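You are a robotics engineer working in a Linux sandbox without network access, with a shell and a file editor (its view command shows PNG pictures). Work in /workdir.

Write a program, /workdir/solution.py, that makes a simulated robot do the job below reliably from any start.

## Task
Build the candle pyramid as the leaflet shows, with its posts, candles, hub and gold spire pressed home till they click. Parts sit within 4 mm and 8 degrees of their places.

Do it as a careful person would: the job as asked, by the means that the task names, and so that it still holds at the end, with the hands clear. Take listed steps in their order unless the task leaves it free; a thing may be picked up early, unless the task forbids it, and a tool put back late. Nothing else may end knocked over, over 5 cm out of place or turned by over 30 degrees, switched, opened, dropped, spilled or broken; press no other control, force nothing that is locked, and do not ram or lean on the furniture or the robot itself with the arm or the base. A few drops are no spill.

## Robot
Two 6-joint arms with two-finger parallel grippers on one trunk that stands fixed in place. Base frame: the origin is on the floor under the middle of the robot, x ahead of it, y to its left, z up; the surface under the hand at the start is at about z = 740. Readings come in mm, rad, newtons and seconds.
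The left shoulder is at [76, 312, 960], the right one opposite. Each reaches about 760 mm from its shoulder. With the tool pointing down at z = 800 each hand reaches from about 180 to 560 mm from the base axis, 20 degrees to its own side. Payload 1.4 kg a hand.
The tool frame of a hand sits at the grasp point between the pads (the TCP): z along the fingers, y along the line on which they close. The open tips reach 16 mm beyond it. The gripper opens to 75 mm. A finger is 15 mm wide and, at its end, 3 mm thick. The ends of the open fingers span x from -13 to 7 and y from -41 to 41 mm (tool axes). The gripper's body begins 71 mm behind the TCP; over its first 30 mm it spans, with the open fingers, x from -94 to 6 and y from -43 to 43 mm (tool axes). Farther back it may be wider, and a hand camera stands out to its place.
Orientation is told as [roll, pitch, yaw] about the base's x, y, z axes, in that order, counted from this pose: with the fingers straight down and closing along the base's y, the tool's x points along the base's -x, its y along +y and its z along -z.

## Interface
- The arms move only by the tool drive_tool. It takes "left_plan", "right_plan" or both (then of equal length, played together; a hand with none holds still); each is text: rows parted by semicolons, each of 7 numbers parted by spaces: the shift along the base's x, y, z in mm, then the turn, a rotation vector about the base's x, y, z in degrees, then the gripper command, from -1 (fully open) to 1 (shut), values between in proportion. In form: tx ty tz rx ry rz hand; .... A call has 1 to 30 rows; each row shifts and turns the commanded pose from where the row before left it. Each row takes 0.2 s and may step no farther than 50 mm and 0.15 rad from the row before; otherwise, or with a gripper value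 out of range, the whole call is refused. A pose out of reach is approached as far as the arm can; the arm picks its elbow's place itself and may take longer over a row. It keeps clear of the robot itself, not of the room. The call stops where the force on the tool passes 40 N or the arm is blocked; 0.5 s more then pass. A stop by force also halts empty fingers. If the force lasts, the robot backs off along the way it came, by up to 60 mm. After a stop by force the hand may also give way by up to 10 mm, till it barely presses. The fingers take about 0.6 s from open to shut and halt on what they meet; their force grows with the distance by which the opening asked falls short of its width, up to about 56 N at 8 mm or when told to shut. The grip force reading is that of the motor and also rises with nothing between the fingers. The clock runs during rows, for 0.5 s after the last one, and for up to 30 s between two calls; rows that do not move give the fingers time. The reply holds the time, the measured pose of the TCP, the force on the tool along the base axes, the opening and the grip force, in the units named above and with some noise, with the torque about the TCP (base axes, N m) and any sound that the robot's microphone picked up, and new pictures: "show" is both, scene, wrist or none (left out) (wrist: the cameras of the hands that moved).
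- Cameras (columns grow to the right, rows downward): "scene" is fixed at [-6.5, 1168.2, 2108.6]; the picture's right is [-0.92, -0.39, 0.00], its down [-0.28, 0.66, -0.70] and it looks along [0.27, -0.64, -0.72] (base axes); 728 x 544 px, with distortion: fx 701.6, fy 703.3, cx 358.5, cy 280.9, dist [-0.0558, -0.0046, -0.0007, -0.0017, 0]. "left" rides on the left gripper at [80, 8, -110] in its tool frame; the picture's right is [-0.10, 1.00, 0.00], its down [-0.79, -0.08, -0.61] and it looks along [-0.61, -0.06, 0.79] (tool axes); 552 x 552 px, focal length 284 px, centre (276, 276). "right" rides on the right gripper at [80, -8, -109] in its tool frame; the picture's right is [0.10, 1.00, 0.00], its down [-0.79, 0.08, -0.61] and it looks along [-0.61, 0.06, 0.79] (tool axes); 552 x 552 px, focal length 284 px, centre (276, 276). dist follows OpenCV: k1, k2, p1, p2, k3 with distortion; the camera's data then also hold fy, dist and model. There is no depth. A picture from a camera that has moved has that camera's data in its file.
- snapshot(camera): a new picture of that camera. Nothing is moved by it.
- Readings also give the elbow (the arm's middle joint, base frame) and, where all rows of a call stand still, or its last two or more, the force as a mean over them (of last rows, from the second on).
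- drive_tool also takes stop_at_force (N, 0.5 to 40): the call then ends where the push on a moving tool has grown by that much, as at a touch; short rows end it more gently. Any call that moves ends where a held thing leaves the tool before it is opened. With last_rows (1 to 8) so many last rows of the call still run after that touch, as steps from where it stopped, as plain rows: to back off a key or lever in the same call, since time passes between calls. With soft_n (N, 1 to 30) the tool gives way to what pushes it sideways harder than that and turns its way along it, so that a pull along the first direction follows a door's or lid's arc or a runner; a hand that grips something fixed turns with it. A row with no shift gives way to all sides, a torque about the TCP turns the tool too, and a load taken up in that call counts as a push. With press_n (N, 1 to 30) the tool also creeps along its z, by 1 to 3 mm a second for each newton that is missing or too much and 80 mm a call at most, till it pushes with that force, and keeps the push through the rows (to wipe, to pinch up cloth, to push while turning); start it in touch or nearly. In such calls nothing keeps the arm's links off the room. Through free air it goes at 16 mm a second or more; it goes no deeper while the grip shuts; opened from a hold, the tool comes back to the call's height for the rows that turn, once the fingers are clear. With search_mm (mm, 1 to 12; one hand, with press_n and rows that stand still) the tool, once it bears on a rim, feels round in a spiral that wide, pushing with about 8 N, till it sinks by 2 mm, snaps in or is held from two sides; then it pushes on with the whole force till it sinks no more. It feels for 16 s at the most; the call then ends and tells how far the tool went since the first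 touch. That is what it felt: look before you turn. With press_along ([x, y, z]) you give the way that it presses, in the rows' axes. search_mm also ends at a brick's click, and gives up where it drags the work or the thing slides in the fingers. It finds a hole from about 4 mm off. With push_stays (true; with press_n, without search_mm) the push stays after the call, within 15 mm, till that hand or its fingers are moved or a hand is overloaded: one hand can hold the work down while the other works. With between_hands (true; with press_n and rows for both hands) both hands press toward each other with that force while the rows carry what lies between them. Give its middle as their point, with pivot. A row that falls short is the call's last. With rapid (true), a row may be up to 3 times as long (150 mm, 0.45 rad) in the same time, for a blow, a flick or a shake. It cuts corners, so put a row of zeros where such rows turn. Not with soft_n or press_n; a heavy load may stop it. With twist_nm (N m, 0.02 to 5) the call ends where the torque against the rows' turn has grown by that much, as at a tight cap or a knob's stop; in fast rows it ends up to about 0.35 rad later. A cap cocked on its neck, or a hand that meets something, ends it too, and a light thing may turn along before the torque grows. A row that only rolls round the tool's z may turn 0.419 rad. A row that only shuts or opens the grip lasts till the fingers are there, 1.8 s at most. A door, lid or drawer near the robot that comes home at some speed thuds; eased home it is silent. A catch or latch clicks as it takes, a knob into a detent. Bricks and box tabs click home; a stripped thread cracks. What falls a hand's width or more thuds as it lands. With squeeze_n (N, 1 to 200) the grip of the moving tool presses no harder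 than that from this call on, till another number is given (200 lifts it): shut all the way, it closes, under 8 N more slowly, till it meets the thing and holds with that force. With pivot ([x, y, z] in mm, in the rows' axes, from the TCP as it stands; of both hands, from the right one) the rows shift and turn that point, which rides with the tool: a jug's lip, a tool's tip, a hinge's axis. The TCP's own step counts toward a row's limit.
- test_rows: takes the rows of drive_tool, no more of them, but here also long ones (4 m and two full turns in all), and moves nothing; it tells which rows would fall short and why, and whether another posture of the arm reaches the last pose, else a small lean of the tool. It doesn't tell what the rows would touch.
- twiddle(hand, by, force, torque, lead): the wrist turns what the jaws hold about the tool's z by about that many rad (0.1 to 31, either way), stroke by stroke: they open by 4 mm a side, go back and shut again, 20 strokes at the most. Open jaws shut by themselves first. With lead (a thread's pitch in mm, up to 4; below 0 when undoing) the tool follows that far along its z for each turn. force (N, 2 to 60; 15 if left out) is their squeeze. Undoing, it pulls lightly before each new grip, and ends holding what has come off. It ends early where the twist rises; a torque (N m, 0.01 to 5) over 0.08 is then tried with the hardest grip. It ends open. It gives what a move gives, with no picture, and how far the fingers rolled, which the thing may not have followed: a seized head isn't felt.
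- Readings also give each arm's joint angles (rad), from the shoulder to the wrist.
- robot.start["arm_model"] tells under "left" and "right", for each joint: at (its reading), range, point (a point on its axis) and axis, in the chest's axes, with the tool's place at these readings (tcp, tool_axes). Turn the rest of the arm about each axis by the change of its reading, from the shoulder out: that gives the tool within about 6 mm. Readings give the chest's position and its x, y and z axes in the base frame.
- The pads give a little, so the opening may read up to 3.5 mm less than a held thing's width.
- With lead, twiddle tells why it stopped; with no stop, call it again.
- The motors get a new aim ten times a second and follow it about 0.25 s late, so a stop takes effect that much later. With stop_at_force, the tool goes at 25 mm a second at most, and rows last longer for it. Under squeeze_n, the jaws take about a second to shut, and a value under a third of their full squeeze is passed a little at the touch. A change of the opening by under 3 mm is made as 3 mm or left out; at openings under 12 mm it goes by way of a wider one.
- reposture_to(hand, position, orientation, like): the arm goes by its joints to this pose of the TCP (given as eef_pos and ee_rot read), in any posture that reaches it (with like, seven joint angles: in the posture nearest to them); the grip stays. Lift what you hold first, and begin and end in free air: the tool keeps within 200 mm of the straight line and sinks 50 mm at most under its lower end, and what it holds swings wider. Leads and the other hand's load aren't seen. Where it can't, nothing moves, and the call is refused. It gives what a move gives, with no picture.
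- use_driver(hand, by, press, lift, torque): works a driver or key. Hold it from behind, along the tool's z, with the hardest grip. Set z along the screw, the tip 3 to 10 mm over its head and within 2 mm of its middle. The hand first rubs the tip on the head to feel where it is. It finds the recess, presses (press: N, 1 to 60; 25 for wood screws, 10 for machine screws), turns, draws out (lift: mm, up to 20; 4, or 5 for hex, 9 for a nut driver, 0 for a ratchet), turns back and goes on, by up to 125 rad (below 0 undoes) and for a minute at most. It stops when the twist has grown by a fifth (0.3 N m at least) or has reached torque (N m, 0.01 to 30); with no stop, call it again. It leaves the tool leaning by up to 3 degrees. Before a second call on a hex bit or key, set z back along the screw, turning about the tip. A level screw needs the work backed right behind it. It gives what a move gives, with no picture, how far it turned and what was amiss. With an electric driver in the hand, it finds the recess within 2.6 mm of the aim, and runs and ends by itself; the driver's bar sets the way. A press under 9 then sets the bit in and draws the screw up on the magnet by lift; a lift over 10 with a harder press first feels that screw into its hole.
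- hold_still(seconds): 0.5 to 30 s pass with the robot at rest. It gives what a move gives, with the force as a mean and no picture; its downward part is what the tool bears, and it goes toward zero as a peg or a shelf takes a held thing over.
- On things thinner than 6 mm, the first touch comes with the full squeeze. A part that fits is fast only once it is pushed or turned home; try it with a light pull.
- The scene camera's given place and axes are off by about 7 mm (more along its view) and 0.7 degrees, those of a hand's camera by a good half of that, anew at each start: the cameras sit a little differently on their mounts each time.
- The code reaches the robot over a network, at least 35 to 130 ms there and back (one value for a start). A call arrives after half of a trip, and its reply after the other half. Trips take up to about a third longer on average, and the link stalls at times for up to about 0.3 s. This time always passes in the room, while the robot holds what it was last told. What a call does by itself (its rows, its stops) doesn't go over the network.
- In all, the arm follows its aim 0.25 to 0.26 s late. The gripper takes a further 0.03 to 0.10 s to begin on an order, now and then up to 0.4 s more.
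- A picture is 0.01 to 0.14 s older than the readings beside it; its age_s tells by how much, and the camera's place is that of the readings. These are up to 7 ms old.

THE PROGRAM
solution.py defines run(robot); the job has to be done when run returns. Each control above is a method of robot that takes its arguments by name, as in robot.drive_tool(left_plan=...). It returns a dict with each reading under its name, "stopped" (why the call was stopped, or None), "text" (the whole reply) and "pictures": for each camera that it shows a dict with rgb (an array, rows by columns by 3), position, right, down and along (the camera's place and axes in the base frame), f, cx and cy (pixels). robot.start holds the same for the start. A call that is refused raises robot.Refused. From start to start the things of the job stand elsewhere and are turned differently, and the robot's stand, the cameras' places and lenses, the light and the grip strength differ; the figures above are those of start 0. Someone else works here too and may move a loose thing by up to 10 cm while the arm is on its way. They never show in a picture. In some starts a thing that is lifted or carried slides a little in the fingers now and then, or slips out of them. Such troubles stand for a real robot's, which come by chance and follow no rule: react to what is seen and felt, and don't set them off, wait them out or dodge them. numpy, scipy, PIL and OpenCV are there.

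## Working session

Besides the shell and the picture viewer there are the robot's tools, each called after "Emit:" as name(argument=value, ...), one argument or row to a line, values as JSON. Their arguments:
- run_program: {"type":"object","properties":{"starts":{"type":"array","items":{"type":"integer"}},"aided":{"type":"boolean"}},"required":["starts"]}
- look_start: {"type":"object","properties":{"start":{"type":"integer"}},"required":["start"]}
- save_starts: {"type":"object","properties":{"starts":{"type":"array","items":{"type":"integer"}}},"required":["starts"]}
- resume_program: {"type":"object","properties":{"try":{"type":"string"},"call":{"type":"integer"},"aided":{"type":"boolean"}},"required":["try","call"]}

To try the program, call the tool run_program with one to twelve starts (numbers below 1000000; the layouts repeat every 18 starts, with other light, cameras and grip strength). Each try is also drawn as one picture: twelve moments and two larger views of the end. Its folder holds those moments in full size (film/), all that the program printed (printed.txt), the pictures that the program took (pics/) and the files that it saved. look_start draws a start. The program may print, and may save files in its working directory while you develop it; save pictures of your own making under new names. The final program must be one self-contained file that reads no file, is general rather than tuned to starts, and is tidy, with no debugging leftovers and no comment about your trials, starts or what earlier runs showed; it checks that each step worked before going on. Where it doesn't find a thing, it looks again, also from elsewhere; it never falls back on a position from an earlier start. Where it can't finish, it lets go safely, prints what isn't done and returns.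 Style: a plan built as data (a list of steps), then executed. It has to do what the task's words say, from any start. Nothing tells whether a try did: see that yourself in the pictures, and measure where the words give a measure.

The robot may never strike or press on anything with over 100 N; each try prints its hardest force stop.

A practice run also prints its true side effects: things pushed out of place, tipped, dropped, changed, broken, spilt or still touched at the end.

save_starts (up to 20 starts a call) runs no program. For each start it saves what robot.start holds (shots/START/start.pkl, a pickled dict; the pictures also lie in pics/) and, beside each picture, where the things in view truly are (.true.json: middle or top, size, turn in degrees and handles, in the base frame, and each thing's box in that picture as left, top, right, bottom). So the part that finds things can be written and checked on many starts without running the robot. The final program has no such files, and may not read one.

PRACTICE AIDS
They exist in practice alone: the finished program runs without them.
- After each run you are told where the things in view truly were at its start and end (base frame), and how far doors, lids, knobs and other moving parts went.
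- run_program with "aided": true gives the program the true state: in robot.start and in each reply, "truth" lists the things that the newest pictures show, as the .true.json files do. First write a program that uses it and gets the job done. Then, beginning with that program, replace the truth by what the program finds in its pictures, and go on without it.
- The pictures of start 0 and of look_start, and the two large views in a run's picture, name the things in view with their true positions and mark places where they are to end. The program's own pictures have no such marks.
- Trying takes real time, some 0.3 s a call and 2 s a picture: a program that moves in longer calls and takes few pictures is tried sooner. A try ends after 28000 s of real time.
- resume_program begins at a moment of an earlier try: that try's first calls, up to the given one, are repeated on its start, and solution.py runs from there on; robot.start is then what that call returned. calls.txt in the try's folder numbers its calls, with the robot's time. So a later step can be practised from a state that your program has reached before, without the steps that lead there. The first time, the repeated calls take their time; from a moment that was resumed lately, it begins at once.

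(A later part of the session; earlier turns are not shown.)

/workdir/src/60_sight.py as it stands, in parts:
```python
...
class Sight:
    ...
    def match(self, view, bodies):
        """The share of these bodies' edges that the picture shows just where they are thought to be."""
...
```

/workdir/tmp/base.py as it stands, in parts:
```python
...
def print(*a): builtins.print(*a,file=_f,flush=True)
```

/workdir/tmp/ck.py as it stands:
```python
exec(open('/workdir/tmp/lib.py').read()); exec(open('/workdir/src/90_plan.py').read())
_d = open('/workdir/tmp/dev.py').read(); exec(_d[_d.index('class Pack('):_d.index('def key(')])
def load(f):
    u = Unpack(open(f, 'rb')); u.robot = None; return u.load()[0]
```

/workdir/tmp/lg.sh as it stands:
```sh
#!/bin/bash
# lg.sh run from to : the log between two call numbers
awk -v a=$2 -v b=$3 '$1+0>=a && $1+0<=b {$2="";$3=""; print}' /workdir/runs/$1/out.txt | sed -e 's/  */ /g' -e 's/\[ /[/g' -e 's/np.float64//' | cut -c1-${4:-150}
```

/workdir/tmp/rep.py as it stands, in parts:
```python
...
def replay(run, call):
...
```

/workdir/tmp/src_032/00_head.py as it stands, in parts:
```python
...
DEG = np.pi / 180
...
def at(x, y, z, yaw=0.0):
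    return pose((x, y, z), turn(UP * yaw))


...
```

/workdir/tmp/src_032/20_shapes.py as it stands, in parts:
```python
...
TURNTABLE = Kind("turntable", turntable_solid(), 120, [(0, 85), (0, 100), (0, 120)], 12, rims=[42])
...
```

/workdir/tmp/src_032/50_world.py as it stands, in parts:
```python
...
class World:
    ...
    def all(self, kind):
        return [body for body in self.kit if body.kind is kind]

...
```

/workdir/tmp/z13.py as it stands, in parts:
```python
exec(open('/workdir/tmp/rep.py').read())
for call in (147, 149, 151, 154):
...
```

Emit:
run_program(
  starts=[400,401,402,403,404,405,406,407,408,409,410,411],
)

```text
start 400: the program ran to its end; ended at 383 s after 195 calls; force stops 0; side effects: none; picture: runs/033_start400/film.png
truly, at the start (base frame, mm): pyramid base middle [501.0, -47.0, 772.0], turned -89.0 degrees; turntable middle [534.0, 152.0, 821.0], turned -97.0 degrees; little fir middle [398.0, 311.0, 767.0], turned -80.0 degrees; little fir middle [312.0, 99.0, 767.0], turned -100.0 degrees; little toadstool middle [353.0, 157.0, 760.0], turned -73.0 degrees; crown plate middle [568.0, -264.0, 745.0], turned -99.0 degrees; fan vane middle [418.0, -204.0, 766.0], turned -8.0 degrees; fan vane middle [411.0, -250.0, 766.0], turned -8.0 degrees; fan vane middle [404.0, -295.0, 766.0], turned -8.0 degrees; fan vane middle [397.0, -341.0, 766.0], turned -8.0 degrees; fan vane middle [391.0, -386.0, 766.0], turned -8.0 degrees; fan vane middle [384.0, -432.0, 766.0], turned -8.0 degrees; red candle middle [465.0, 402.0, 781.0], turned -91.0 degrees; turned post middle [524.0, 346.0, 821.0], turned -91.0 degrees; red candle middle [464.0, 347.0, 781.0], turned -91.0 degrees; turned post middle [524.0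, 291.0, 821.0], turned -91.0 degrees
truly, at the end (base frame, mm): pyramid base middle [501.0, -47.0, 772.0], turned -89.0 degrees; turntable middle [501.0, -47.0, 844.0], turned 110.0 degrees; little fir middle [437.0, 313.0, 766.0], turned -77.0 degrees; little fir middle [495.0, -78.0, 798.0], turned 24.0 degrees; little toadstool middle [530.0, -36.0, 791.0], turned 157.0 degrees; crown plate middle [568.0, -264.0, 745.0], turned -99.0 degrees; fan vane middle [418.0, -204.0, 766.0], turned -8.0 degrees; fan vane middle [411.0, -250.0, 766.0], turned -8.0 degrees; fan vane middle [404.0, -295.0, 766.0], turned -8.0 degrees; fan vane middle [397.0, -341.0, 766.0], turned -8.0 degrees; fan vane middle [391.0, -386.0, 766.0], turned -8.0 degrees; fan vane middle [384.0, -432.0, 766.0], turned -8.0 degrees; turned post middle [525.0, 401.0, 821.0], turned -91.0 degrees; red candle middle [465.0, 402.0, 781.0], turned -91.0 degrees; turned post middle [524.0, 346.0, 821.0], turned -91.0 degrees; red candle middle [464.0, 347.0, 781.0], turned -91.0 degrees
fit the fir: the fingers missed the fir
fit the fir: the fir does not show where it should
fit the fir: the fir does not show where it should
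fit the fir: the fir does not show where it should
fit the fir: the fir does not show where it should
fit the fir: the fir does not show where it should
fit the fir: the fir does not show where it should
fit the fir: the fir does not show where it should
fit the fir: the fir does not show where it should
fit the fir: the fir does not show where it should
GAVE UP at 5

start 401: the program ran to its end; ended at 1125 s after 692 calls; force stops 0; side effects: none; picture: runs/033_start401/film.png
truly, at the start (base frame, mm): pyramid base middle [459.0, -37.0, 772.0], turned -103.0 degrees; turntable middle [629.0, 160.0, 821.0], turned -88.0 degrees; little fir middle [383.0, 342.0, 767.0], turned -55.0 degrees; little fir middle [513.0, 185.0, 767.0], turned -84.0 degrees; little toadstool middle [428.0, 159.0, 760.0], turned -84.0 degrees; crown plate middle [519.0, -268.0, 745.0], turned -75.0 degrees; fan vane middle [316.0, -207.0, 766.0], turned 5.0 degrees; fan vane middle [321.0, -253.0, 766.0], turned 5.0 degrees; fan vane middle [325.0, -299.0, 766.0], turned 5.0 degrees; fan vane middle [329.0, -345.0, 766.0], turned 5.0 degrees; fan vane middle [334.0, -391.0, 766.0], turned 5.0 degrees; fan vane middle [338.0, -436.0, 766.0], turned 5.0 degrees; turned post middle [505.0, 378.0, 821.0], turned -80.0 degrees; red candle middle [445.0, 368.0, 781.0], turned -80.0 degrees; turned post middle [514.0, 323.0, 821.0], turned -80.0 degrees; red candle middle [455.0, 313.0, 781.0], turned -80.0 degrees
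truly, at the end (base frame, mm): pyramid base middle [459.0, -37.0, 772.0], turned -103.0 degrees; turntable middle [459.0, -36.0, 844.0], turned -102.0 degrees; little fir middle [480.0, -13.0, 798.0], turned 156.0 degrees; little fir middle [469.0, -66.0, 798.0], turned 32.0 degrees; little toadstool middle [429.0, -29.0, 791.0], turned -65.0 degrees; crown plate middle [475.0, -41.0, 890.0], turned -103.0 degrees; fan vane middle [503.0, -77.0, 939.0], turned -42.0 degrees; fan vane middle [401.0, -53.0, 939.0], turned -164.0 degrees; fan vane middle [415.0, 4.0, 939.0], turned 138.0 degrees; fan vane middle [472.0, 22.0, 939.0], turned 78.0 degrees; fan vane middle [446.0, -95.0, 939.0], turned -102.0 degrees; fan vane middle [516.0, -18.0, 939.0], turned 17.0 degrees; turned post middle [414.0, -85.0, 824.0], turned -128.0 degrees; red candle middle [374.0, -17.0, 797.0], turned -139.0 degrees; turned post middle [523.0, -52.0, 824.0], turned -169.0 degrees; red candle middle [519.0, 28.0, 797.0], turned -144.0 degrees

start 402: the program ran to its end; ended at 1081 s after 676 calls; force stops 0; side effects: none; picture: runs/033_start402/film.png
truly, at the start (base frame, mm): pyramid base middle [468.0, -52.0, 772.0], turned -94.0 degrees; turntable middle [548.0, 168.0, 821.0], turned -90.0 degrees; little fir middle [475.0, 330.0, 767.0], turned -91.0 degrees; little fir middle [431.0, 268.0, 767.0], turned -90.0 degrees; little toadstool middle [443.0, 168.0, 760.0], turned -125.0 degrees; crown plate middle [556.0, -275.0, 745.0], turned -81.0 degrees; fan vane middle [385.0, -200.0, 766.0], turned 2.0 degrees; fan vane middle [386.0, -246.0, 766.0], turned 2.0 degrees; fan vane middle [388.0, -292.0, 766.0], turned 2.0 degrees; fan vane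 middle [390.0, -338.0, 766.0], turned 2.0 degrees; fan vane middle [392.0, -384.0, 766.0], turned 2.0 degrees; fan vane middle [394.0, -430.0, 766.0], turned 2.0 degrees; turned post middle [636.0, 382.0, 821.0], turned -92.0 degrees; red candle middle [576.0, 384.0, 781.0], turned -92.0 degrees; turned post middle [634.0, 327.0, 821.0], turned -92.0 degrees; red candle middle [574.0, 329.0, 781.0], turned -92.0 degrees
truly, at the end (base frame, mm): pyramid base middle [468.0, -52.0, 772.0], turned -94.0 degrees; turntable middle [468.0, -52.0, 844.0], turned -93.0 degrees; little fir middle [485.0, -25.0, 798.0], turned 146.0 degrees; little fir middle [482.0, -79.0, 798.0], turned 37.0 degrees; little toadstool middle [437.0, -49.0, 791.0], turned -114.0 degrees; crown plate middle [485.0, -53.0, 890.0], turned -94.0 degrees; fan vane middle [414.0, -77.0, 939.0], turned -155.0 degrees; fan vane middle [464.0, -111.0, 939.0], turned -94.0 degrees; fan vane middle [518.0, -85.0, 939.0], turned -34.0 degrees; fan vane middle [418.0, -18.0, 939.0], turned 146.0 degrees; fan vane middle [472.0, 8.0, 939.0], turned 86.0 degrees; fan vane middle [521.0, -25.0, 939.0], turned 26.0 degrees; turned post middle [534.0, -56.0, 824.0], turned -179.0 degrees; red candle middle [517.0, 21.0, 797.0], turned -154.0 degrees; turned post middle [439.0, 8.0, 824.0], turned -140.0 degrees; red candle middle [380.0, -45.0, 797.0], turned -150.0 degrees

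start 403: the program ran to its end; ended at 1351 s after 819 calls; force stops 0; side effects: none; picture: runs/033_start403/film.png
truly, at the start (base frame, mm): pyramid base middle [462.0, -38.0, 772.0], turned -80.0 degrees; turntable middle [553.0, 147.0, 821.0], turned -89.0 degrees; little fir middle [365.0, 340.0, 767.0], turned -68.0 degrees; little fir middle [477.0, 161.0, 767.0], turned -97.0 degrees; little toadstool middle [323.0, 168.0, 760.0], turned -91.0 degrees; crown plate middle [534.0, -271.0, 745.0], turned -75.0 degrees; fan vane middle [390.0, -247.0, 766.0], turned -4.0 degrees; fan vane middle [386.0, -293.0, 766.0], turned -4.0 degrees; fan vane middle [382.0, -339.0, 766.0], turned -4.0 degrees; fan vane middle [379.0, -385.0, 766.0], turned -4.0 degrees; fan vane middle [375.0, -431.0, 766.0], turned -4.0 degrees; fan vane middle [372.0, -476.0, 766.0], turned -4.0 degrees; turned post middle [540.0, 377.0, 821.0], turned -58.0 degrees; red candle middle [489.0, 345.0, 781.0], turned -58.0 degrees; turned post middle [569.0, 331.0, 821.0], turned -58.0 degrees; red candle middle [519.0, 299.0, 781.0], turned -58.0 degrees
truly, at the end (base frame, mm): pyramid base middle [462.0, -38.0, 772.0], turned -80.0 degrees; turntable middle [462.0, -38.0, 844.0], turned -121.0 degrees; little fir middle [485.0, -63.0, 798.0], turned 54.0 degrees; little fir middle [472.0, -5.0, 798.0], turned 176.0 degrees; little toadstool middle [431.0, -43.0, 791.0], turned -34.0 degrees; crown plate middle [479.0, -35.0, 890.0], turned -80.0 degrees; fan vane middle [449.0, 21.0, 939.0], turned 102.0 degrees; fan vane middle [405.0, -19.0, 939.0], turned 162.0 degrees; fan vane middle [417.0, -77.0, 939.0], turned -139.0 degrees; fan vane middle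 [475.0, -96.0, 939.0], turned -78.0 degrees; fan vane middle [519.0, -56.0, 939.0], turned -18.0 degrees; fan vane middle [506.0, 3.0, 939.0], turned 42.0 degrees; turned post middle [440.0, -100.0, 824.0], turned -90.0 degrees; red candle middle [376.0, -54.0, 797.0], turned -115.0 degrees; turned post middle [527.0, -26.0, 824.0], turned -135.0 degrees; red candle middle [519.0, -105.0, 797.0], turned -100.0 degrees

start 404: the program ran to its end; ended at 1159 s after 702 calls; force stops 0; side effects: none; picture: runs/033_start404/film.png
truly, at the start (base frame, mm): pyramid base middle [476.0, -101.0, 772.0], turned -77.0 degrees; turntable middle [607.0, 95.0, 821.0], turned -77.0 degrees; little fir middle [432.0, 293.0, 767.0], turned -94.0 degrees; little fir middle [389.0, 166.0, 767.0], turned -106.0 degrees; little toadstool middle [412.0, 62.0, 760.0], turned -81.0 degrees; crown plate middle [648.0, -336.0, 745.0], turned -88.0 degrees; fan vane middle [387.0, -275.0, 766.0], turned 11.0 degrees; fan vane middle [396.0, -320.0, 766.0], turned 11.0 degrees; fan vane middle [405.0, -366.0, 766.0], turned 11.0 degrees; fan vane middle [414.0, -411.0, 766.0], turned 11.0 degrees; fan vane middle [423.0, -456.0, 766.0], turned 11.0 degrees; fan vane middle [432.0, -501.0, 766.0], turned 11.0 degrees; turned post middle [550.0, 362.0, 821.0], turned -64.0 degrees; red candle middle [496.0, 336.0, 781.0], turned -64.0 degrees; turned post middle [574.0, 312.0, 821.0], turned -64.0 degrees; red candle middle [520.0, 287.0, 781.0], turned -64.0 degrees
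truly, at the end (base frame, mm): pyramid base middle [476.0, -101.0, 772.0], turned -77.0 degrees; turntable middle [476.0, -102.0, 844.0], turned -79.0 degrees; little fir middle [486.0, -72.0, 798.0], turned 151.0 degrees; little fir middle [497.0, -125.0, 798.0], turned 47.0 degrees; little toadstool middle [446.0, -107.0, 791.0], turned -39.0 degrees; crown plate middle [493.0, -98.0, 890.0], turned -77.0 degrees; fan vane middle [419.0, -83.0, 939.0], turned 162.0 degrees; fan vane middle [464.0, -43.0, 939.0], turned 102.0 degrees; fan vane middle [432.0, -141.0, 939.0], turned -138.0 degrees; fan vane middle [489.0, -160.0, 939.0], turned -78.0 degrees; fan vane middle [533.0, -120.0, 939.0], turned -18.0 degrees; fan vane middle [521.0, -62.0, 939.0], turned 42.0 degrees; turned post middle [457.0, -164.0, 824.0], turned -98.0 degrees; red candle middle [536.0, -166.0, 797.0], turned -108.0 degrees; turned post middle [541.0, -87.0, 824.0], turned -144.0 degrees; red candle middle [503.0, -18.0, 797.0], turned -102.0 degrees

start 405: the program ran to its end; ended at 1441 s after 824 calls; force stops 0; side effects: none; picture: runs/033_start405/film.png
truly, at the start (base frame, mm): pyramid base middle [466.0, -29.0, 772.0], turned -89.0 degrees; turntable middle [652.0, 139.0, 821.0], turned -87.0 degrees; little fir middle [353.0, 330.0, 767.0], turned -91.0 degrees; little fir middle [492.0, 177.0, 767.0], turned -76.0 degrees; little toadstool middle [415.0, 173.0, 760.0], turned -115.0 degrees; crown plate middle [540.0, -258.0, 745.0], turned -96.0 degrees; fan vane middle [344.0, -220.0, 766.0], turned 8.0 degrees; fan vane middle [350.0, -265.0, 766.0], turned 8.0 degrees; fan vane middle [356.0, -311.0, 766.0], turned 8.0 degrees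; fan vane middle [363.0, -356.0, 766.0], turned 8.0 degrees; fan vane middle [369.0, -402.0, 766.0], turned 8.0 degrees; fan vane middle [375.0, -448.0, 766.0], turned 8.0 degrees; turned post middle [631.0, 377.0, 821.0], turned -67.0 degrees; red candle middle [576.0, 353.0, 781.0], turned -67.0 degrees; turned post middle [653.0, 326.0, 821.0], turned -67.0 degrees; red candle middle [598.0, 303.0, 781.0], turned -67.0 degrees
truly, at the end (base frame, mm): pyramid base middle [469.0, -27.0, 772.0], turned -90.0 degrees; turntable middle [468.0, -26.0, 844.0], turned -91.0 degrees; little fir middle [484.0, -53.0, 798.0], turned -69.0 degrees; little fir middle [484.0, 1.0, 798.0], turned 179.0 degrees; little toadstool middle [438.0, -26.0, 791.0], turned -93.0 degrees; crown plate middle [486.0, -26.0, 890.0], turned -90.0 degrees; fan vane middle [417.0, 4.0, 939.0], turned 150.0 degrees; fan vane middle [520.0, -57.0, 939.0], turned -30.0 degrees; fan vane middle [520.0, 3.0, 939.0], turned 29.0 degrees; fan vane middle [415.0, -54.0, 939.0], turned -153.0 degrees; fan vane middle [468.0, -86.0, 939.0], turned -91.0 degrees; fan vane middle [469.0, 33.0, 939.0], turned 89.0 degrees; turned post middle [436.0, -84.0, 824.0], turned -97.0 degrees; red candle middle [513.0, 49.0, 797.0], turned -121.0 degrees; turned post middle [535.0, -27.0, 824.0], turned -150.0 degrees; red candle middle [381.0, -27.0, 797.0], turned -115.0 degrees
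fit the fir: the left arm stopped short
fit the fir: the right arm stopped short
fit the hub: the right arm stopped short

start 406: the program ran to its end; ended at 1366 s after 760 calls; force stops 0; side effects: none; picture: runs/033_start406/film.png
truly, at the start (base frame, mm): pyramid base middle [514.0, -42.0, 772.0], turned -108.0 degrees; turntable middle [576.0, 172.0, 821.0], turned -91.0 degrees; little fir middle [308.0, 252.0, 767.0], turned -120.0 degrees; little fir middle [485.0, 151.0, 767.0], turned -67.0 degrees; little toadstool middle [318.0, 116.0, 760.0], turned -88.0 degrees; crown plate middle [609.0, -312.0, 745.0], turned -93.0 degrees; fan vane middle [412.0, -227.0, 766.0], turned -10.0 degrees; fan vane middle [404.0, -273.0, 766.0], turned -10.0 degrees; fan vane middle [395.0, -318.0, 766.0], turned -10.0 degrees; fan vane middle [387.0, -363.0, 766.0], turned -10.0 degrees; fan vane middle [379.0, -408.0, 766.0], turned -10.0 degrees; fan vane middle [371.0, -454.0, 766.0], turned -10.0 degrees; turned post middle [500.0, 380.0, 821.0], turned -86.0 degrees; red candle middle [440.0, 376.0, 781.0], turned -86.0 degrees; turned post middle [504.0, 325.0, 821.0], turned -86.0 degrees; red candle middle [444.0, 321.0, 781.0], turned -86.0 degrees
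truly, at the end (base frame, mm): pyramid base middle [515.0, -42.0, 772.0], turned -107.0 degrees; turntable middle [515.0, -41.0, 844.0], turned -107.0 degrees; little fir middle [522.0, -71.0, 798.0], turned -94.0 degrees; little fir middle [537.0, -20.0, 798.0], turned 171.0 degrees; little toadstool middle [485.0, -32.0, 791.0], turned -39.0 degrees; crown plate middle [530.0, -47.0, 890.0], turned -108.0 degrees; fan vane middle [532.0, 16.0, 939.0], turned 73.0 degrees; fan vane middle [474.0, 3.0, 939.0], turned 133.0 degrees; fan vane middle [456.0, -54.0, 939.0], turned -169.0 degrees; fan vane middle [555.0, -85.0, 939.0], turned -47.0 degrees; fan vane middle [497.0, -99.0, 939.0], turned -107.0 degrees; fan vane middle [573.0, -28.0, 939.0], turned 13.0 degrees; turned post middle [500.0, 23.0, 824.0], turned -104.0 degrees; red candle middle [579.0, 18.0, 797.0], turned -169.0 degrees; turned post middle [577.0, -62.0, 824.0], turned -173.0 degrees; red candle middle [431.0, -15.0, 797.0], turned -133.0 degrees
fit the post: the fingers do not get round the post
fit the crown plate: the fingers do not get round the crown plate
fit the hub: the hub is not home

start 407: the program ran to its end; ended at 1229 s after 750 calls; force stops 0; side effects: none; picture: runs/033_start407/film.png
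truly, at the start (base frame, mm): pyramid base middle [501.0, -37.0, 772.0], turned -82.0 degrees; turntable middle [469.0, 172.0, 821.0], turned -99.0 degrees; little fir middle [451.0, 360.0, 767.0], turned -120.0 degrees; little fir middle [463.0, 265.0, 767.0], turned -64.0 degrees; little toadstool middle [332.0, 141.0, 760.0], turned -57.0 degrees; crown plate middle [531.0, -282.0, 745.0], turned -95.0 degrees; fan vane middle [363.0, -258.0, 766.0], turned -10.0 degrees; fan vane middle [355.0, -303.0, 766.0], turned -10.0 degrees; fan vane middle [347.0, -349.0, 766.0], turned -10.0 degrees; fan vane middle [339.0, -394.0, 766.0], turned -10.0 degrees; fan vane middle [331.0, -439.0, 766.0], turned -10.0 degrees; fan vane middle [323.0, -484.0, 766.0], turned -10.0 degrees; turned post middle [634.0, 375.0, 821.0], turned -95.0 degrees; red candle middle [574.0, 380.0, 781.0], turned -95.0 degrees; turned post middle [629.0, 320.0, 821.0], turned -95.0 degrees; red candle middle [569.0, 325.0, 781.0], turned -95.0 degrees
truly, at the end (base frame, mm): pyramid base middle [500.0, -37.0, 772.0], turned -81.0 degrees; turntable middle [500.0, -37.0, 844.0], turned -82.0 degrees; little fir middle [511.0, -7.0, 798.0], turned 123.0 degrees; little fir middle [519.0, -61.0, 798.0], turned 66.0 degrees; little toadstool middle [469.0, -41.0, 791.0], turned -15.0 degrees; crown plate middle [517.0, -34.0, 890.0], turned -81.0 degrees; fan vane middle [490.0, 22.0, 939.0], turned 99.0 degrees; fan vane middle [444.0, -15.0, 939.0], turned 159.0 degrees; fan vane middle [453.0, -73.0, 939.0], turned -143.0 degrees; fan vane middle [509.0, -96.0, 939.0], turned -81.0 degrees; fan vane middle [556.0, -58.0, 939.0], turned -21.0 degrees; fan vane middle [546.0, 1.0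, 939.0], turned 39.0 degrees; turned post middle [459.0, 15.0, 824.0], turned -146.0 degrees; red candle middle [413.0, -50.0, 797.0], turned -157.0 degrees; turned post middle [565.0, -27.0, 824.0], turned -172.0 degrees; red candle middle [555.0, -105.0, 797.0], turned -133.0 degrees

start 408: the program ran to its end; ended at 789 s after 432 calls; force stops 0; side effects: none; picture: runs/033_start408/film.png
truly, at the start (base frame, mm): pyramid base middle [507.0, -61.0, 772.0], turned -75.0 degrees; turntable middle [505.0, 143.0, 821.0], turned -79.0 degrees; little fir middle [306.0, 222.0, 767.0], turned -62.0 degrees; little fir middle [400.0, 108.0, 767.0], turned -107.0 degrees; little toadstool middle [287.0, 135.0, 760.0], turned -122.0 degrees; crown plate middle [555.0, -301.0, 745.0], turned -86.0 degrees; fan vane middle [401.0, -283.0, 766.0], turned -14.0 degrees; fan vane middle [389.0, -328.0, 766.0], turned -14.0 degrees; fan vane middle [377.0, -372.0, 766.0], turned -14.0 degrees; fan vane middle [366.0, -417.0, 766.0], turned -15.0 degrees; fan vane middle [354.0, -461.0, 766.0], turned -15.0 degrees; fan vane middle [343.0, -506.0, 766.0], turned -15.0 degrees; turned post middle [541.0, 360.0, 821.0], turned -83.0 degrees; red candle middle [481.0, 353.0, 781.0], turned -83.0 degrees; turned post middle [548.0, 305.0, 821.0], turned -83.0 degrees; red candle middle [488.0, 298.0, 781.0], turned -83.0 degrees
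truly, at the end (base frame, mm): pyramid base middle [507.0, -61.0, 772.0], turned -76.0 degrees; turntable middle [507.0, -61.0, 844.0], turned -134.0 degrees; little fir middle [503.0, -94.0, 799.0], turned -58.0 degrees; little fir middle [537.0, -50.0, 799.0], turned 115.0 degrees; little toadstool middle [485.0, -40.0, 791.0], turned 133.0 degrees; crown plate middle [503.0, -45.0, 823.0], turned 13.0 degrees; fan vane middle [401.0, -283.0, 766.0], turned -14.0 degrees; fan vane middle [389.0, -328.0, 766.0], turned -14.0 degrees; fan vane middle [377.0, -372.0, 766.0], turned -14.0 degrees; fan vane middle [366.0, -417.0, 766.0], turned -15.0 degrees; fan vane middle [354.0, -461.0, 766.0], turned -15.0 degrees; fan vane middle [343.0, -506.0, 766.0], turned -15.0 degrees; turned post middle [489.0, -124.0, 824.0], turned -107.0 degrees; red candle middle [531.0, 24.0, 797.0], turned -126.0 degrees; turned post middle [461.0, -14.0, 824.0], turned -120.0 degrees; red candle middle [422.0, -83.0, 797.0], turned -131.0 degrees
fit the crown plate: the right arm stopped short
fit the crown plate: no hand can bring the crown plate to its seat
fit the crown plate: no hand can bring the crown plate to its seat
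fit the crown plate: no hand can bring the crown plate to its seat
fit the crown plate: no hand can bring the crown plate to its seat
fit the crown plate: no hand can bring the crown plate to its seat
fit the crown plate: no hand can bring the crown plate to its seat
fit the crown plate: no hand can bring the crown plate to its seat
GAVE UP at 13

start 409: the program ran to its end; ended at 1126 s after 707 calls; force stops 0; side effects: none; picture: runs/033_start409/film.png
truly, at the start (base frame, mm): pyramid base middle [496.0, -67.0, 772.0], turned -92.0 degrees; turntable middle [574.0, 131.0, 821.0], turned -92.0 degrees; little fir middle [453.0, 284.0, 767.0], turned -64.0 degrees; little fir middle [343.0, 117.0, 767.0], turned -63.0 degrees; little toadstool middle [489.0, 110.0, 760.0], turned -85.0 degrees; crown plate middle [521.0, -282.0, 745.0], turned -101.0 degrees; fan vane middle [379.0, -232.0, 766.0], turned 2.0 degrees; fan vane middle [381.0, -279.0, 766.0], turned 2.0 degrees; fan vane middle [382.0, -324.0, 766.0], turned 2.0 degrees; fan vane middle [384.0, -370.0, 766.0], turned 2.0 degrees; fan vane middle [385.0, -416.0, 766.0], turned 2.0 degrees; fan vane middle [387.0, -462.0, 766.0], turned 2.0 degrees; turned post middle [569.0, 373.0, 821.0], turned -82.0 degrees; red candle middle [509.0, 365.0, 781.0], turned -82.0 degrees; turned post middle [577.0, 319.0, 821.0], turned -82.0 degrees; red candle middle [517.0, 310.0, 781.0], turned -82.0 degrees
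truly, at the end (base frame, mm): pyramid base middle [497.0, -68.0, 772.0], turned -92.0 degrees; turntable middle [496.0, -68.0, 844.0], turned -93.0 degrees; little fir middle [511.0, -95.0, 798.0], turned 52.0 degrees; little fir middle [513.0, -41.0, 798.0], turned -157.0 degrees; little toadstool middle [465.0, -66.0, 791.0], turned -64.0 degrees; crown plate middle [513.0, -68.0, 890.0], turned -92.0 degrees; fan vane middle [493.0, -127.0, 939.0], turned -93.0 degrees; fan vane middle [546.0, -101.0, 939.0], turned -33.0 degrees; fan vane middle [550.0, -41.0, 939.0], turned 27.0 degrees; fan vane middle [442.0, -94.0, 939.0], turned -155.0 degrees; fan vane middle [499.0, -8.0, 939.0], turned 87.0 degrees; fan vane middle [446.0, -35.0, 939.0], turned 147.0 degrees; turned post middle [461.0, -124.0, 824.0], turned -123.0 degrees; red candle middle [537.0, -146.0, 797.0], turned -134.0 degrees; turned post middle [466.0, -9.0, 824.0], turned -123.0 degrees; red candle middle [409.0, -64.0, 797.0], turned -123.0 degrees

start 410: the program ran to its end; ended at 1097 s after 670 calls; force stops 0; side effects: none; picture: runs/033_start410/film.png
truly, at the start (base frame, mm): pyramid base middle [460.0, -50.0, 772.0], turned -96.0 degrees; turntable middle [468.0, 133.0, 821.0], turned -105.0 degrees; little fir middle [302.0, 229.0, 767.0], turned -57.0 degrees; little fir middle [317.0, 145.0, 767.0], turned -114.0 degrees; little toadstool middle [373.0, 144.0, 760.0], turned -65.0 degrees; crown plate middle [564.0, -285.0, 745.0], turned -93.0 degrees; fan vane middle [416.0, -271.0, 766.0], turned -8.0 degrees; fan vane middle [410.0, -316.0, 766.0], turned -8.0 degrees; fan vane middle [403.0, -362.0, 766.0], turned -8.0 degrees; fan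 vane middle [397.0, -407.0, 766.0], turned -8.0 degrees; fan vane middle [390.0, -453.0, 766.0], turned -8.0 degrees; fan vane middle [384.0, -498.0, 766.0], turned -8.0 degrees; turned post middle [520.0, 361.0, 821.0], turned -89.0 degrees; red candle middle [460.0, 360.0, 781.0], turned -89.0 degrees; turned post middle [520.0, 306.0, 821.0], turned -89.0 degrees; red candle middle [460.0, 305.0, 781.0], turned -89.0 degrees
truly, at the end (base frame, mm): pyramid base middle [461.0, -50.0, 772.0], turned -96.0 degrees; turntable middle [461.0, -50.0, 844.0], turned -97.0 degrees; little fir middle [474.0, -78.0, 798.0], turned -19.0 degrees; little fir middle [479.0, -25.0, 798.0], turned 169.0 degrees; little toadstool middle [430.0, -46.0, 791.0], turned -36.0 degrees; crown plate middle [478.0, -52.0, 890.0], turned -96.0 degrees; fan vane middle [413.0, -14.0, 939.0], turned 143.0 degrees; fan vane middle [405.0, -73.0, 939.0], turned -158.0 degrees; fan vane middle [509.0, -86.0, 939.0], turned -37.0 degrees; fan vane middle [467.0, 10.0, 939.0], turned 83.0 degrees; fan vane middle [454.0, -109.0, 939.0], turned -97.0 degrees; fan vane middle [516.0, -26.0, 939.0], turned 23.0 degrees; turned post middle [422.0, -103.0, 824.0], turned -121.0 degrees; red candle middle [374.0, -40.0, 797.0], turned -148.0 degrees; turned post middle [527.0, -58.0, 824.0], turned -171.0 degrees; red candle middle [513.0, 21.0, 797.0], turned -146.0 degrees
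fit the crown plate: the crown plate has been moved
fit the crown plate: the crown plate has been moved

start 411: the program ran to its end; ended at 1238 s after 790 calls; force stops 0; side effects: none; picture: runs/033_start411/film.png
truly, at the start (base frame, mm): pyramid base middle [490.0, -85.0, 772.0], turned -92.0 degrees; turntable middle [613.0, 101.0, 821.0], turned -72.0 degrees; little fir middle [472.0, 218.0, 767.0], turned -84.0 degrees; little fir middle [365.0, 246.0, 767.0], turned -98.0 degrees; little toadstool middle [352.0, 118.0, 760.0], turned -106.0 degrees; crown plate middle [569.0, -303.0, 745.0], turned -84.0 degrees; fan vane middle [357.0, -278.0, 766.0], turned 4.0 degrees; fan vane middle [359.0, -324.0, 766.0], turned 4.0 degrees; fan vane middle [362.0, -370.0, 766.0], turned 4.0 degrees; fan vane middle [365.0, -416.0, 766.0], turned 4.0 degrees; fan vane middle [368.0, -462.0, 766.0], turned 4.0 degrees; fan vane middle [371.0, -508.0, 766.0], turned 4.0 degrees; turned post middle [615.0, 370.0, 821.0], turned -103.0 degrees; red candle middle [557.0, 384.0, 781.0], turned -103.0 degrees; turned post middle [603.0, 316.0, 821.0], turned -103.0 degrees; red candle middle [544.0, 330.0, 781.0], turned -103.0 degrees
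truly, at the end (base frame, mm): pyramid base middle [492.0, -87.0, 772.0], turned -92.0 degrees; turntable middle [491.0, -87.0, 844.0], turned -92.0 degrees; little fir middle [506.0, -114.0, 798.0], turned 40.0 degrees; little fir middle [508.0, -60.0, 798.0], turned 144.0 degrees; little toadstool middle [461.0, -85.0, 791.0], turned -79.0 degrees; crown plate middle [509.0, -87.0, 890.0], turned -92.0 degrees; fan vane middle [440.0, -55.0, 939.0], turned 149.0 degrees; fan vane middle [490.0, -146.0, 939.0], turned -91.0 degrees; fan vane middle [493.0, -27.0, 939.0], turned 89.0 degrees; fan vane middle [438.0, -114.0, 939.0], turned -153.0 degrees; fan vane middle [542.0, -118.0, 939.0], turned -31.0 degrees; fan vane middle [544.0, -58.0, 939.0], turned 29.0 degrees; turned post middle [558.0, -89.0, 824.0], turned 178.0 degrees; red candle middle [404.0, -83.0, 797.0], turned -153.0 degrees; turned post middle [461.0, -28.0, 824.0], turned -146.0 degrees; red candle middle [539.0, -12.0, 797.0], turned -162.0 degrees
fit the hub: the hub has been moved
fit the hub: the hub has been moved
```

```bash
cd /workdir; grep -n -E "STEP|best_spin|confirm|TROUBLE" runs/033_start403/out.txt | head -70 | cut -c1-170
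```

```text
1:  0    0    0  === STEP 0 calibrate
3:  5    5    8  === STEP 1 survey
8:  8    8   21   confirm base None 5 True <459.9 -31.4 740.0 p0 h11> (np.float64(0.82001336614338), 215)
9:  8    8   31   confirm vane rack None 5 True <340.7 -355.7 740.0 p0 h-4> (np.float64(0.8528907723751982), 186)
10:  8    8   36   confirm post rack None 0 False  
11:  8    8   38   confirm crown plate None 5 True <517.1 -271.1 740.0 p0 h15> (np.float64(0.8323368117493989), 100)
12:  8    8   38    best_spin 5
13:  8    8   38    best_spin -25
14:  8    8   39    best_spin 0
15:  8    8   39    best_spin 40
16:  8    8   39    best_spin -5
17:  8    8   39   confirm turntable None 5 False  
18:  8    8   39    best_spin -5
19:  8    8   39   confirm hub None 1 True <501.9 -434.8 740.0 p0 h-10> (np.float64(0.6241736172594563), 87)
20:  8    8   39   confirm fir None 0 False  
21:  8    8   40   confirm fir None 0 False  
22:  8    8   40   confirm toadstool None 0 False  
23:  8    8   40   confirm spire None 0 False  
26: 10   25   71   confirm post rack None 5 True <531.9 325.0 740.0 p0 h32> (np.float64(0.8808589419318827), 59)
27: 10   25   72    best_spin 45
28: 10   25   72    best_spin 45
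29: 10   25   73    best_spin 20
30: 10   25   73    best_spin 10
31: 10   25   74    best_spin 20
32: 10   25   75   confirm turntable None 5 True <542.7 155.8 740.0 p0 h44> (np.float64(0.7871466834913596), 116)
33: 10   25   76   confirm fir None 1 True <465.6 167.9 740.0 p0 h0> (np.float64(0.8629752844337262), 23)
34: 10   25   76   confirm fir None 0 False  
35: 10   25   77   confirm toadstool None 0 False  
36: 10   25   78   confirm spire None 1 True <664.0 -421.3 740.0 p0 h0> (np.float64(0.6067071702699981), 23)
39: 12   34   92   confirm fir None 1 True <354.9 347.8 740.0 p0 h0> (np.float64(0.8645268777483137), 24)
40: 12   34   93   confirm toadstool None 1 True <313.5 172.5 740.0 p0 h0> (np.float64(0.7951070187308775), 30)
52: 22   47  120  === STEP 2 fit the turntable
83: 43   80  198  === STEP 3 fit the toadstool
111: 64  117  265    best_spin 0
115: 65  118  266  === STEP 4 fit the fir
133: 76  155  349      best_spin 0
148: 87  173  386      best_spin 0
175:110  206  463    best_spin 0
179:111  207  464  === STEP 5 fit the fir
197:123  240  538      best_spin 0
212:134  259  579      best_spin 0
240:160  304  667    best_spin 0
244:161  306  668  === STEP 6 aim the vane
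260:173  327  718     best_spin 0
275:184  347  767     best_spin 0
278:185  349  769  === STEP 7 fit the post
314:212  391  885  === STEP 8 fit the post
349:237  429  984  === STEP 9 fit the post
385:264  470 1085  === STEP 10 fit the candle
483:368  640 1550  === STEP 11 fit the candle
517:392  674 1631  === STEP 12 fit the candle
550:415  708 1714  === STEP 13 fit the crown plate
620:474  793 1915  === STEP 14 fit the hub
661:509  843 2074    best_spin 0
663:510  843 2077    best_spin 0
667:511  845 2079  === STEP 15 fit the vane
705:541  894 2212    best_spin 0
707:542  894 2215    best_spin 0
711:543  896 2217  === STEP 16 fit the vane
727:553  914 2275      best_spin 0
751:576  954 2403    best_spin 0
753:577  954 2409    best_spin 0
768:589  974 2493    best_spin 0
770:590  974 2498    best_spin 0
774:591  976 2500  === STEP 17 fit the vane
790:602  996 2576      best_spin 0
816:627 1036 2720    best_spin 0
818:628 1036 2724    best_spin 0
832:639 1054 2799    best_spin 0
834:640 1054 2803    best_spin 0
```

View /workdir/runs/033_start403/film.png

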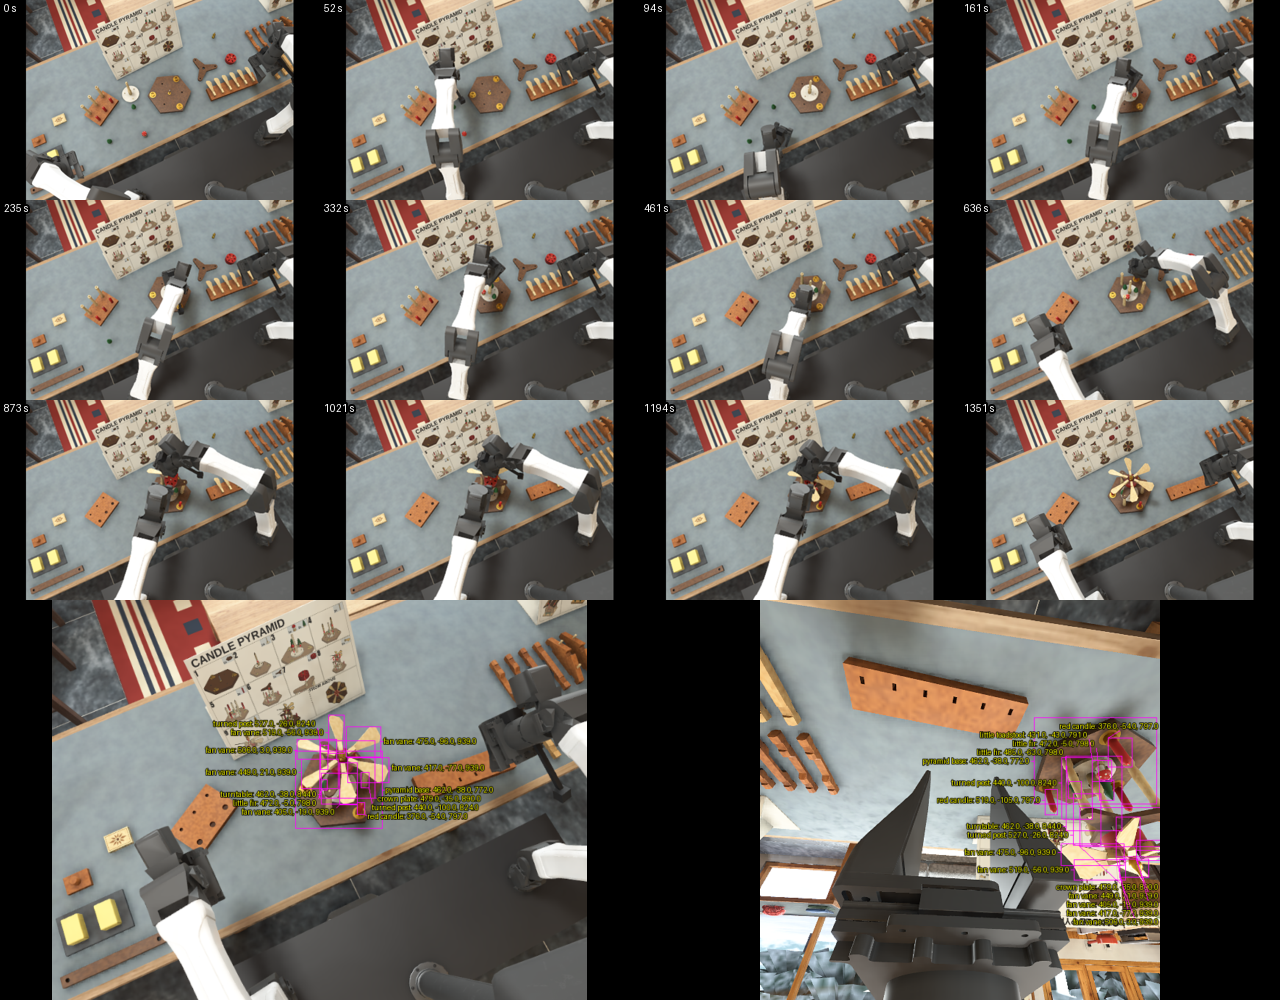

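```bash
cd /workdir; tmp/lg.sh 033_start403 22 66 150; cat > tmp/z17.py <<'E'
exec(open('/workdir/tmp/rep.py').read())
import sys
run=sys.argv[1]
for f in sorted(glob.glob(f'/workdir/runs/{run}/p0*.pkl')):
    call=int(f[-8:-4])
    if call>int(sys.argv[2]): break
    b,w,arm,v=replay(run,call); t=w.all(TURNTABLE)[0]
    if not t.found: continue
    loc=t.local; r=[]
    for s in range(-60,60,5):
        t.local=loc@at(0,0,0,s*DEG); r.append(b.sight.match(v,[t]))
    r=np.array(r); print(call,'best',-60+5*r.argmax(),' '.join('%3.0f'%(1000*x) for x in r-np.median(r)))
E
python tmp/z17.py 033_start403 66
```

```text
22 CHECKPOINT before step 2 call 22 real 120 s
22 === STEP 2 fit the turntable
22 fit fit the turntable
22 misfit 207.30 aside -22.81 high 0.1 deg, clicks 0 popped 0
22 pick left turntable <-4.7 2.7 101.7 p37 h-30>
22 reach left turntable <-4.7 2.7 101.7 p37 h-30> 26.00
23 travel left <547.4 144.8 938.0 p36 h12> [2.82 -1.71 6.79] q3 1.23
24 look left turnta 0.76/143
25 line <546.9 145.3 855.7 p36 h12> err [-0.38 -0.06 1.42] F [-0.7 0.8 0.8]
26 look left turnta 0.61/223 base 0.89/11
27 line <547.1 144.9 841.7 p36 h12> err [-0.07 0.19 1.97] F [-0.3 -0.2 0.7]
28 grip 0.00 gap 10.8 F [-0.54 0.07 0.12]
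29 line <546.6 145.0 906.4 p37 h12> err [-0.74 0.28 -0.86] F [-0.8 -0.6 -2. ]
30 look left turnta 0.60/189 hand [57.12 -0.35 84.97]
30 seating
31 travel left <458.5 -35.4 931.1 p36 h-60> [3.09 0.85 1.95] q3 1.30
32 look left turnta 0.66/184 base 0.85/69 OFF [1.82 4.6 65.95] tilt 0.9 hand [57.29 -0.23 84.79]
32 enter 42 -1.00 11
34 look left turnta 0.65/185 base 0.84/87 OFF [-1.84 -0.02 43.54] tilt 0.2 hand [57.29 -0.16 84.72]
35 line <457.0 -33.7 901.4 p37 h-60> err [0.73 -1.01 2.31] F [-0.2 0.1 1.4] OFF [-0.41 -0.3 38.82] tilt 0.3
36 coax F [0. 0. -1.6] OFF [-0.21 -0.1 32.85] tilt 0.2
36 sink -1.00
37 line <458.3 -34.7 863.9 p37 h-60> err [-0.23 -0.32 2. ] F [0.1 -0.6 1.3] OFF [0.67 -0.38 1.05] tilt 0.7
37 bottom_out
38 push 3 F [-0.3 0.3 5.4] gap 10.8 OFF [-0.19 -0.62 0. ] tilt 0.5
38 let_go left base
39 relax F [1.3 0.3 0.7] OFF [1. -0.78 1.3 ] tilt 0.8
40 grip 18.30 gap 18.7 F [1.43 -0.7 -0.14]
41 line <457.9 -35.1 962.2 p37 h-60> err [1.89 -0.78 -1.02] F [0.7 0.4 -1. ]
42 look left turnta 0.80/143 base 0.84/96
42 misfit 0.24 aside -0.04 high 0.1 deg, clicks 0 popped 0
43 CHECKPOINT before step 3 call 43 real 198 s
43 === STEP 3 fit the toadstool
43 fit fit the toadstool
43 misfit 222.30 aside -30.47 high 0.1 deg, clicks 0 popped 0
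43 aim fit the toadstool
43 turn_rotor -0.69 0.19
43 pick left toadstool <-4.8 5.7 33.0 p44 h-50>
43 reach left toadstool <-4.8 5.7 33.0 p44 h-50> 39.00
44 travel left <317.6 173.6 818.0 p44 h-50> [-1.33 -0.28 -0.07] q3 2.74
45 look left toadst 0.75/67 base 0.79/103
46 line <317.7 173.4 787.0 p44 h-50> err [-2.4 0.47 -0.28] F [-0.1 0.4 0.5]
47 look left toadst 0.75/69 base 0.81/43
48 line <317.6 173.5 773.0 p43 h-50> err [3.12 -0.55 1.14] F [-0.2 -0.5 1.2]
52 grip 0.00 gap 23.0 F [-0.26 0.3 1.56]
53 line <315.8 173.5 802.0 p43 h-50> err [0.67 -0.59 1.41] F [0.3 -0.9 -0.8]
54 look left toadst 0.71/59 base 0.78/81 hand [17.13 -0.51 30.18]
54 seating
55 travel left <427.3 -19.5 835.1 p45 h-34> [0.16 0.24 3.01] q3 1.93
56 look left toadst 0.77/53 turnta 0.63/157 base 0.75/227 OFF [-0.01 0.98 32.92] tilt 0.5 hand [17.18 -0.56 30.16]
56 enter 7 -1.00 11
58 look left toadst 0.77/62 turnta 0.64/124 base 0.75/236 OFF [-1.23 0.64 8.44] tilt 0.3 hand [17.23 -0.58 30.25]
59 line <426.1 -17.8 805.3 p45 h-34> err [-0.44 0.25 -0.62] F [0.4 -1. 0.4] OFF [-1.69 0.56 0.89] tilt 0.3
59 sink -1.00
59 bottom_out
60 push 3 F [-1.6 1.4 7.2] gap 23.0 OFF [-2.8 0.13 -1.42] tilt 0.4
60 let_go left turntable
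61 relax F [-0.7 1.4 -0.2] OFF [-1.56 0.47 -0.13] tilt 0.5
62 grip 30.50 gap 30.1 F [-0.8 0.46 -0.22]
63 line <426.1 -17.2 848.7 p45 h-34> err [0.53 -1.46 -1.52] F [0.7 1.1 -1.5]
64 best_spin 0
64 look left toadst 0.83/59 base 0.76/228
64 misfit 1.07 aside 0.11 high 1.0 deg, clicks 0 popped 0
65 CHECKPOINT before step 4 call 65 real 266 s
65 === STEP 4 fit the fir
65 fit fit the fir
65 misfit 185.52 aside -30.41 high 0.1 deg, clicks 0 popped 0
65 aim fit the fir
65 turn_rotor 1.18 0.19
65 stroke_plan (0.39 left <-4.2 3.5 101.7 p37 h-40> turntable turntable 0.94)
65 stroke left <-4.2 3.5 101.7 p37 h-40> turntable turntable 0.94
65 reach left turntable <-4.2 3.5 101.7 p37 h-40> 26.00
66 travel left <459.1 -34.8 960.7 p36 h-70> [-0.94 -0.1 2.87] q3 1.10
12 best -60  20   9  18  18   0   6  11  -4  -7  -5  -2  16  11   5  -7  -2  -4 -15  -3   8  -0  -6 -10   5
15 best -40 -12   2  22  31  58  36  29  15   9   2 -14  -3  -1  -3   3  -9 -24 -40 -21 -26 -37  -9   1   2
17 best -40  10  24   7  61  69  29   6   4 -18  -5  -0 -12  -5  -3   3  -0   5 -18 -22 -30 -42 -16   7   0
19 best -40  20  20  12  29  41  10  13   2   9  -4   1  -6 -26  -4  -9  -0   0  -9  -4 -17 -16 -24  -4   3
21 best -45 -12  -7  21  74  68  35  -1   1 -10 -15  -5   5   5  13   8  15  10   4 -11 -16  -9  -9 -16  -4
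24 best 25 -23 -26  -5  40  35 -22 -55 -43 -27 -10 -20 -14  -3   8  39  38  38  41  39  37  37  39  -2   2
26 best -40   3  -8   6  65  71   6 -19  -4  -5  -7 -20 -21 -25   3   2  -3   0  -0   8   1  14   8  -1 -12
30 best -40 -20   7 -14  76  91   3   2 -11  -3 -26 -11 -32 -25  -6  17   8  -5   2   7  27  20   5  -2  -8
32 best -40 -17   3   2  81  89  -2 -14 -16  -1  -4  -4 -15 -20   6   3  13  -7   7   4  18  19   1  -6 -18
34 best -40 -19   0  16  86  92  -4  -6  -4  -7  -6   5  -6 -18  -0   8  13  -6   5   3  26  28   6 -13 -28
42 best 35 -26 -38 -27  27  26 -24 -57 -38 -37 -24 -30 -15  -1  30  44  39  36  35  38  46  34  32   1 -13
45 best -45 -13   0   6  24  22  12  -0   6   7   9   0  -4  -3  -7  -4 -21 -14  -3  -1  12   9  -2  -6   3
47 best -30   1  -2  -2   7  10  15  23   4  -3  11   2  -6   3  -4   8  -1  -6 -10   1  -8  -5  -2  -3   9
54 best -15   6   0  -5   1   0  -2  -6  -0   4   7   3  -4 -15  -6  -3   6  -0  -1   1   5   1  -4  -1   5
56 best -45  19  19  55  87  84  40  -1  -8  -8  -1 -14 -12  -7   1  -8  -4 -24  -4   9   5 -12   3   2  22
58 best -45   4  12  49  88  78  -0   9  -5 -12  -2   3  -5   1  -0   8   7 -39 -28 -26   9 -15 -11 -18   0
64 best -40   6   1  29  61  66  29   3  -8  -1  -2  -0   0   7  -1  22  30  17  -2  -6  -9  -4  -3  -5  -9
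```

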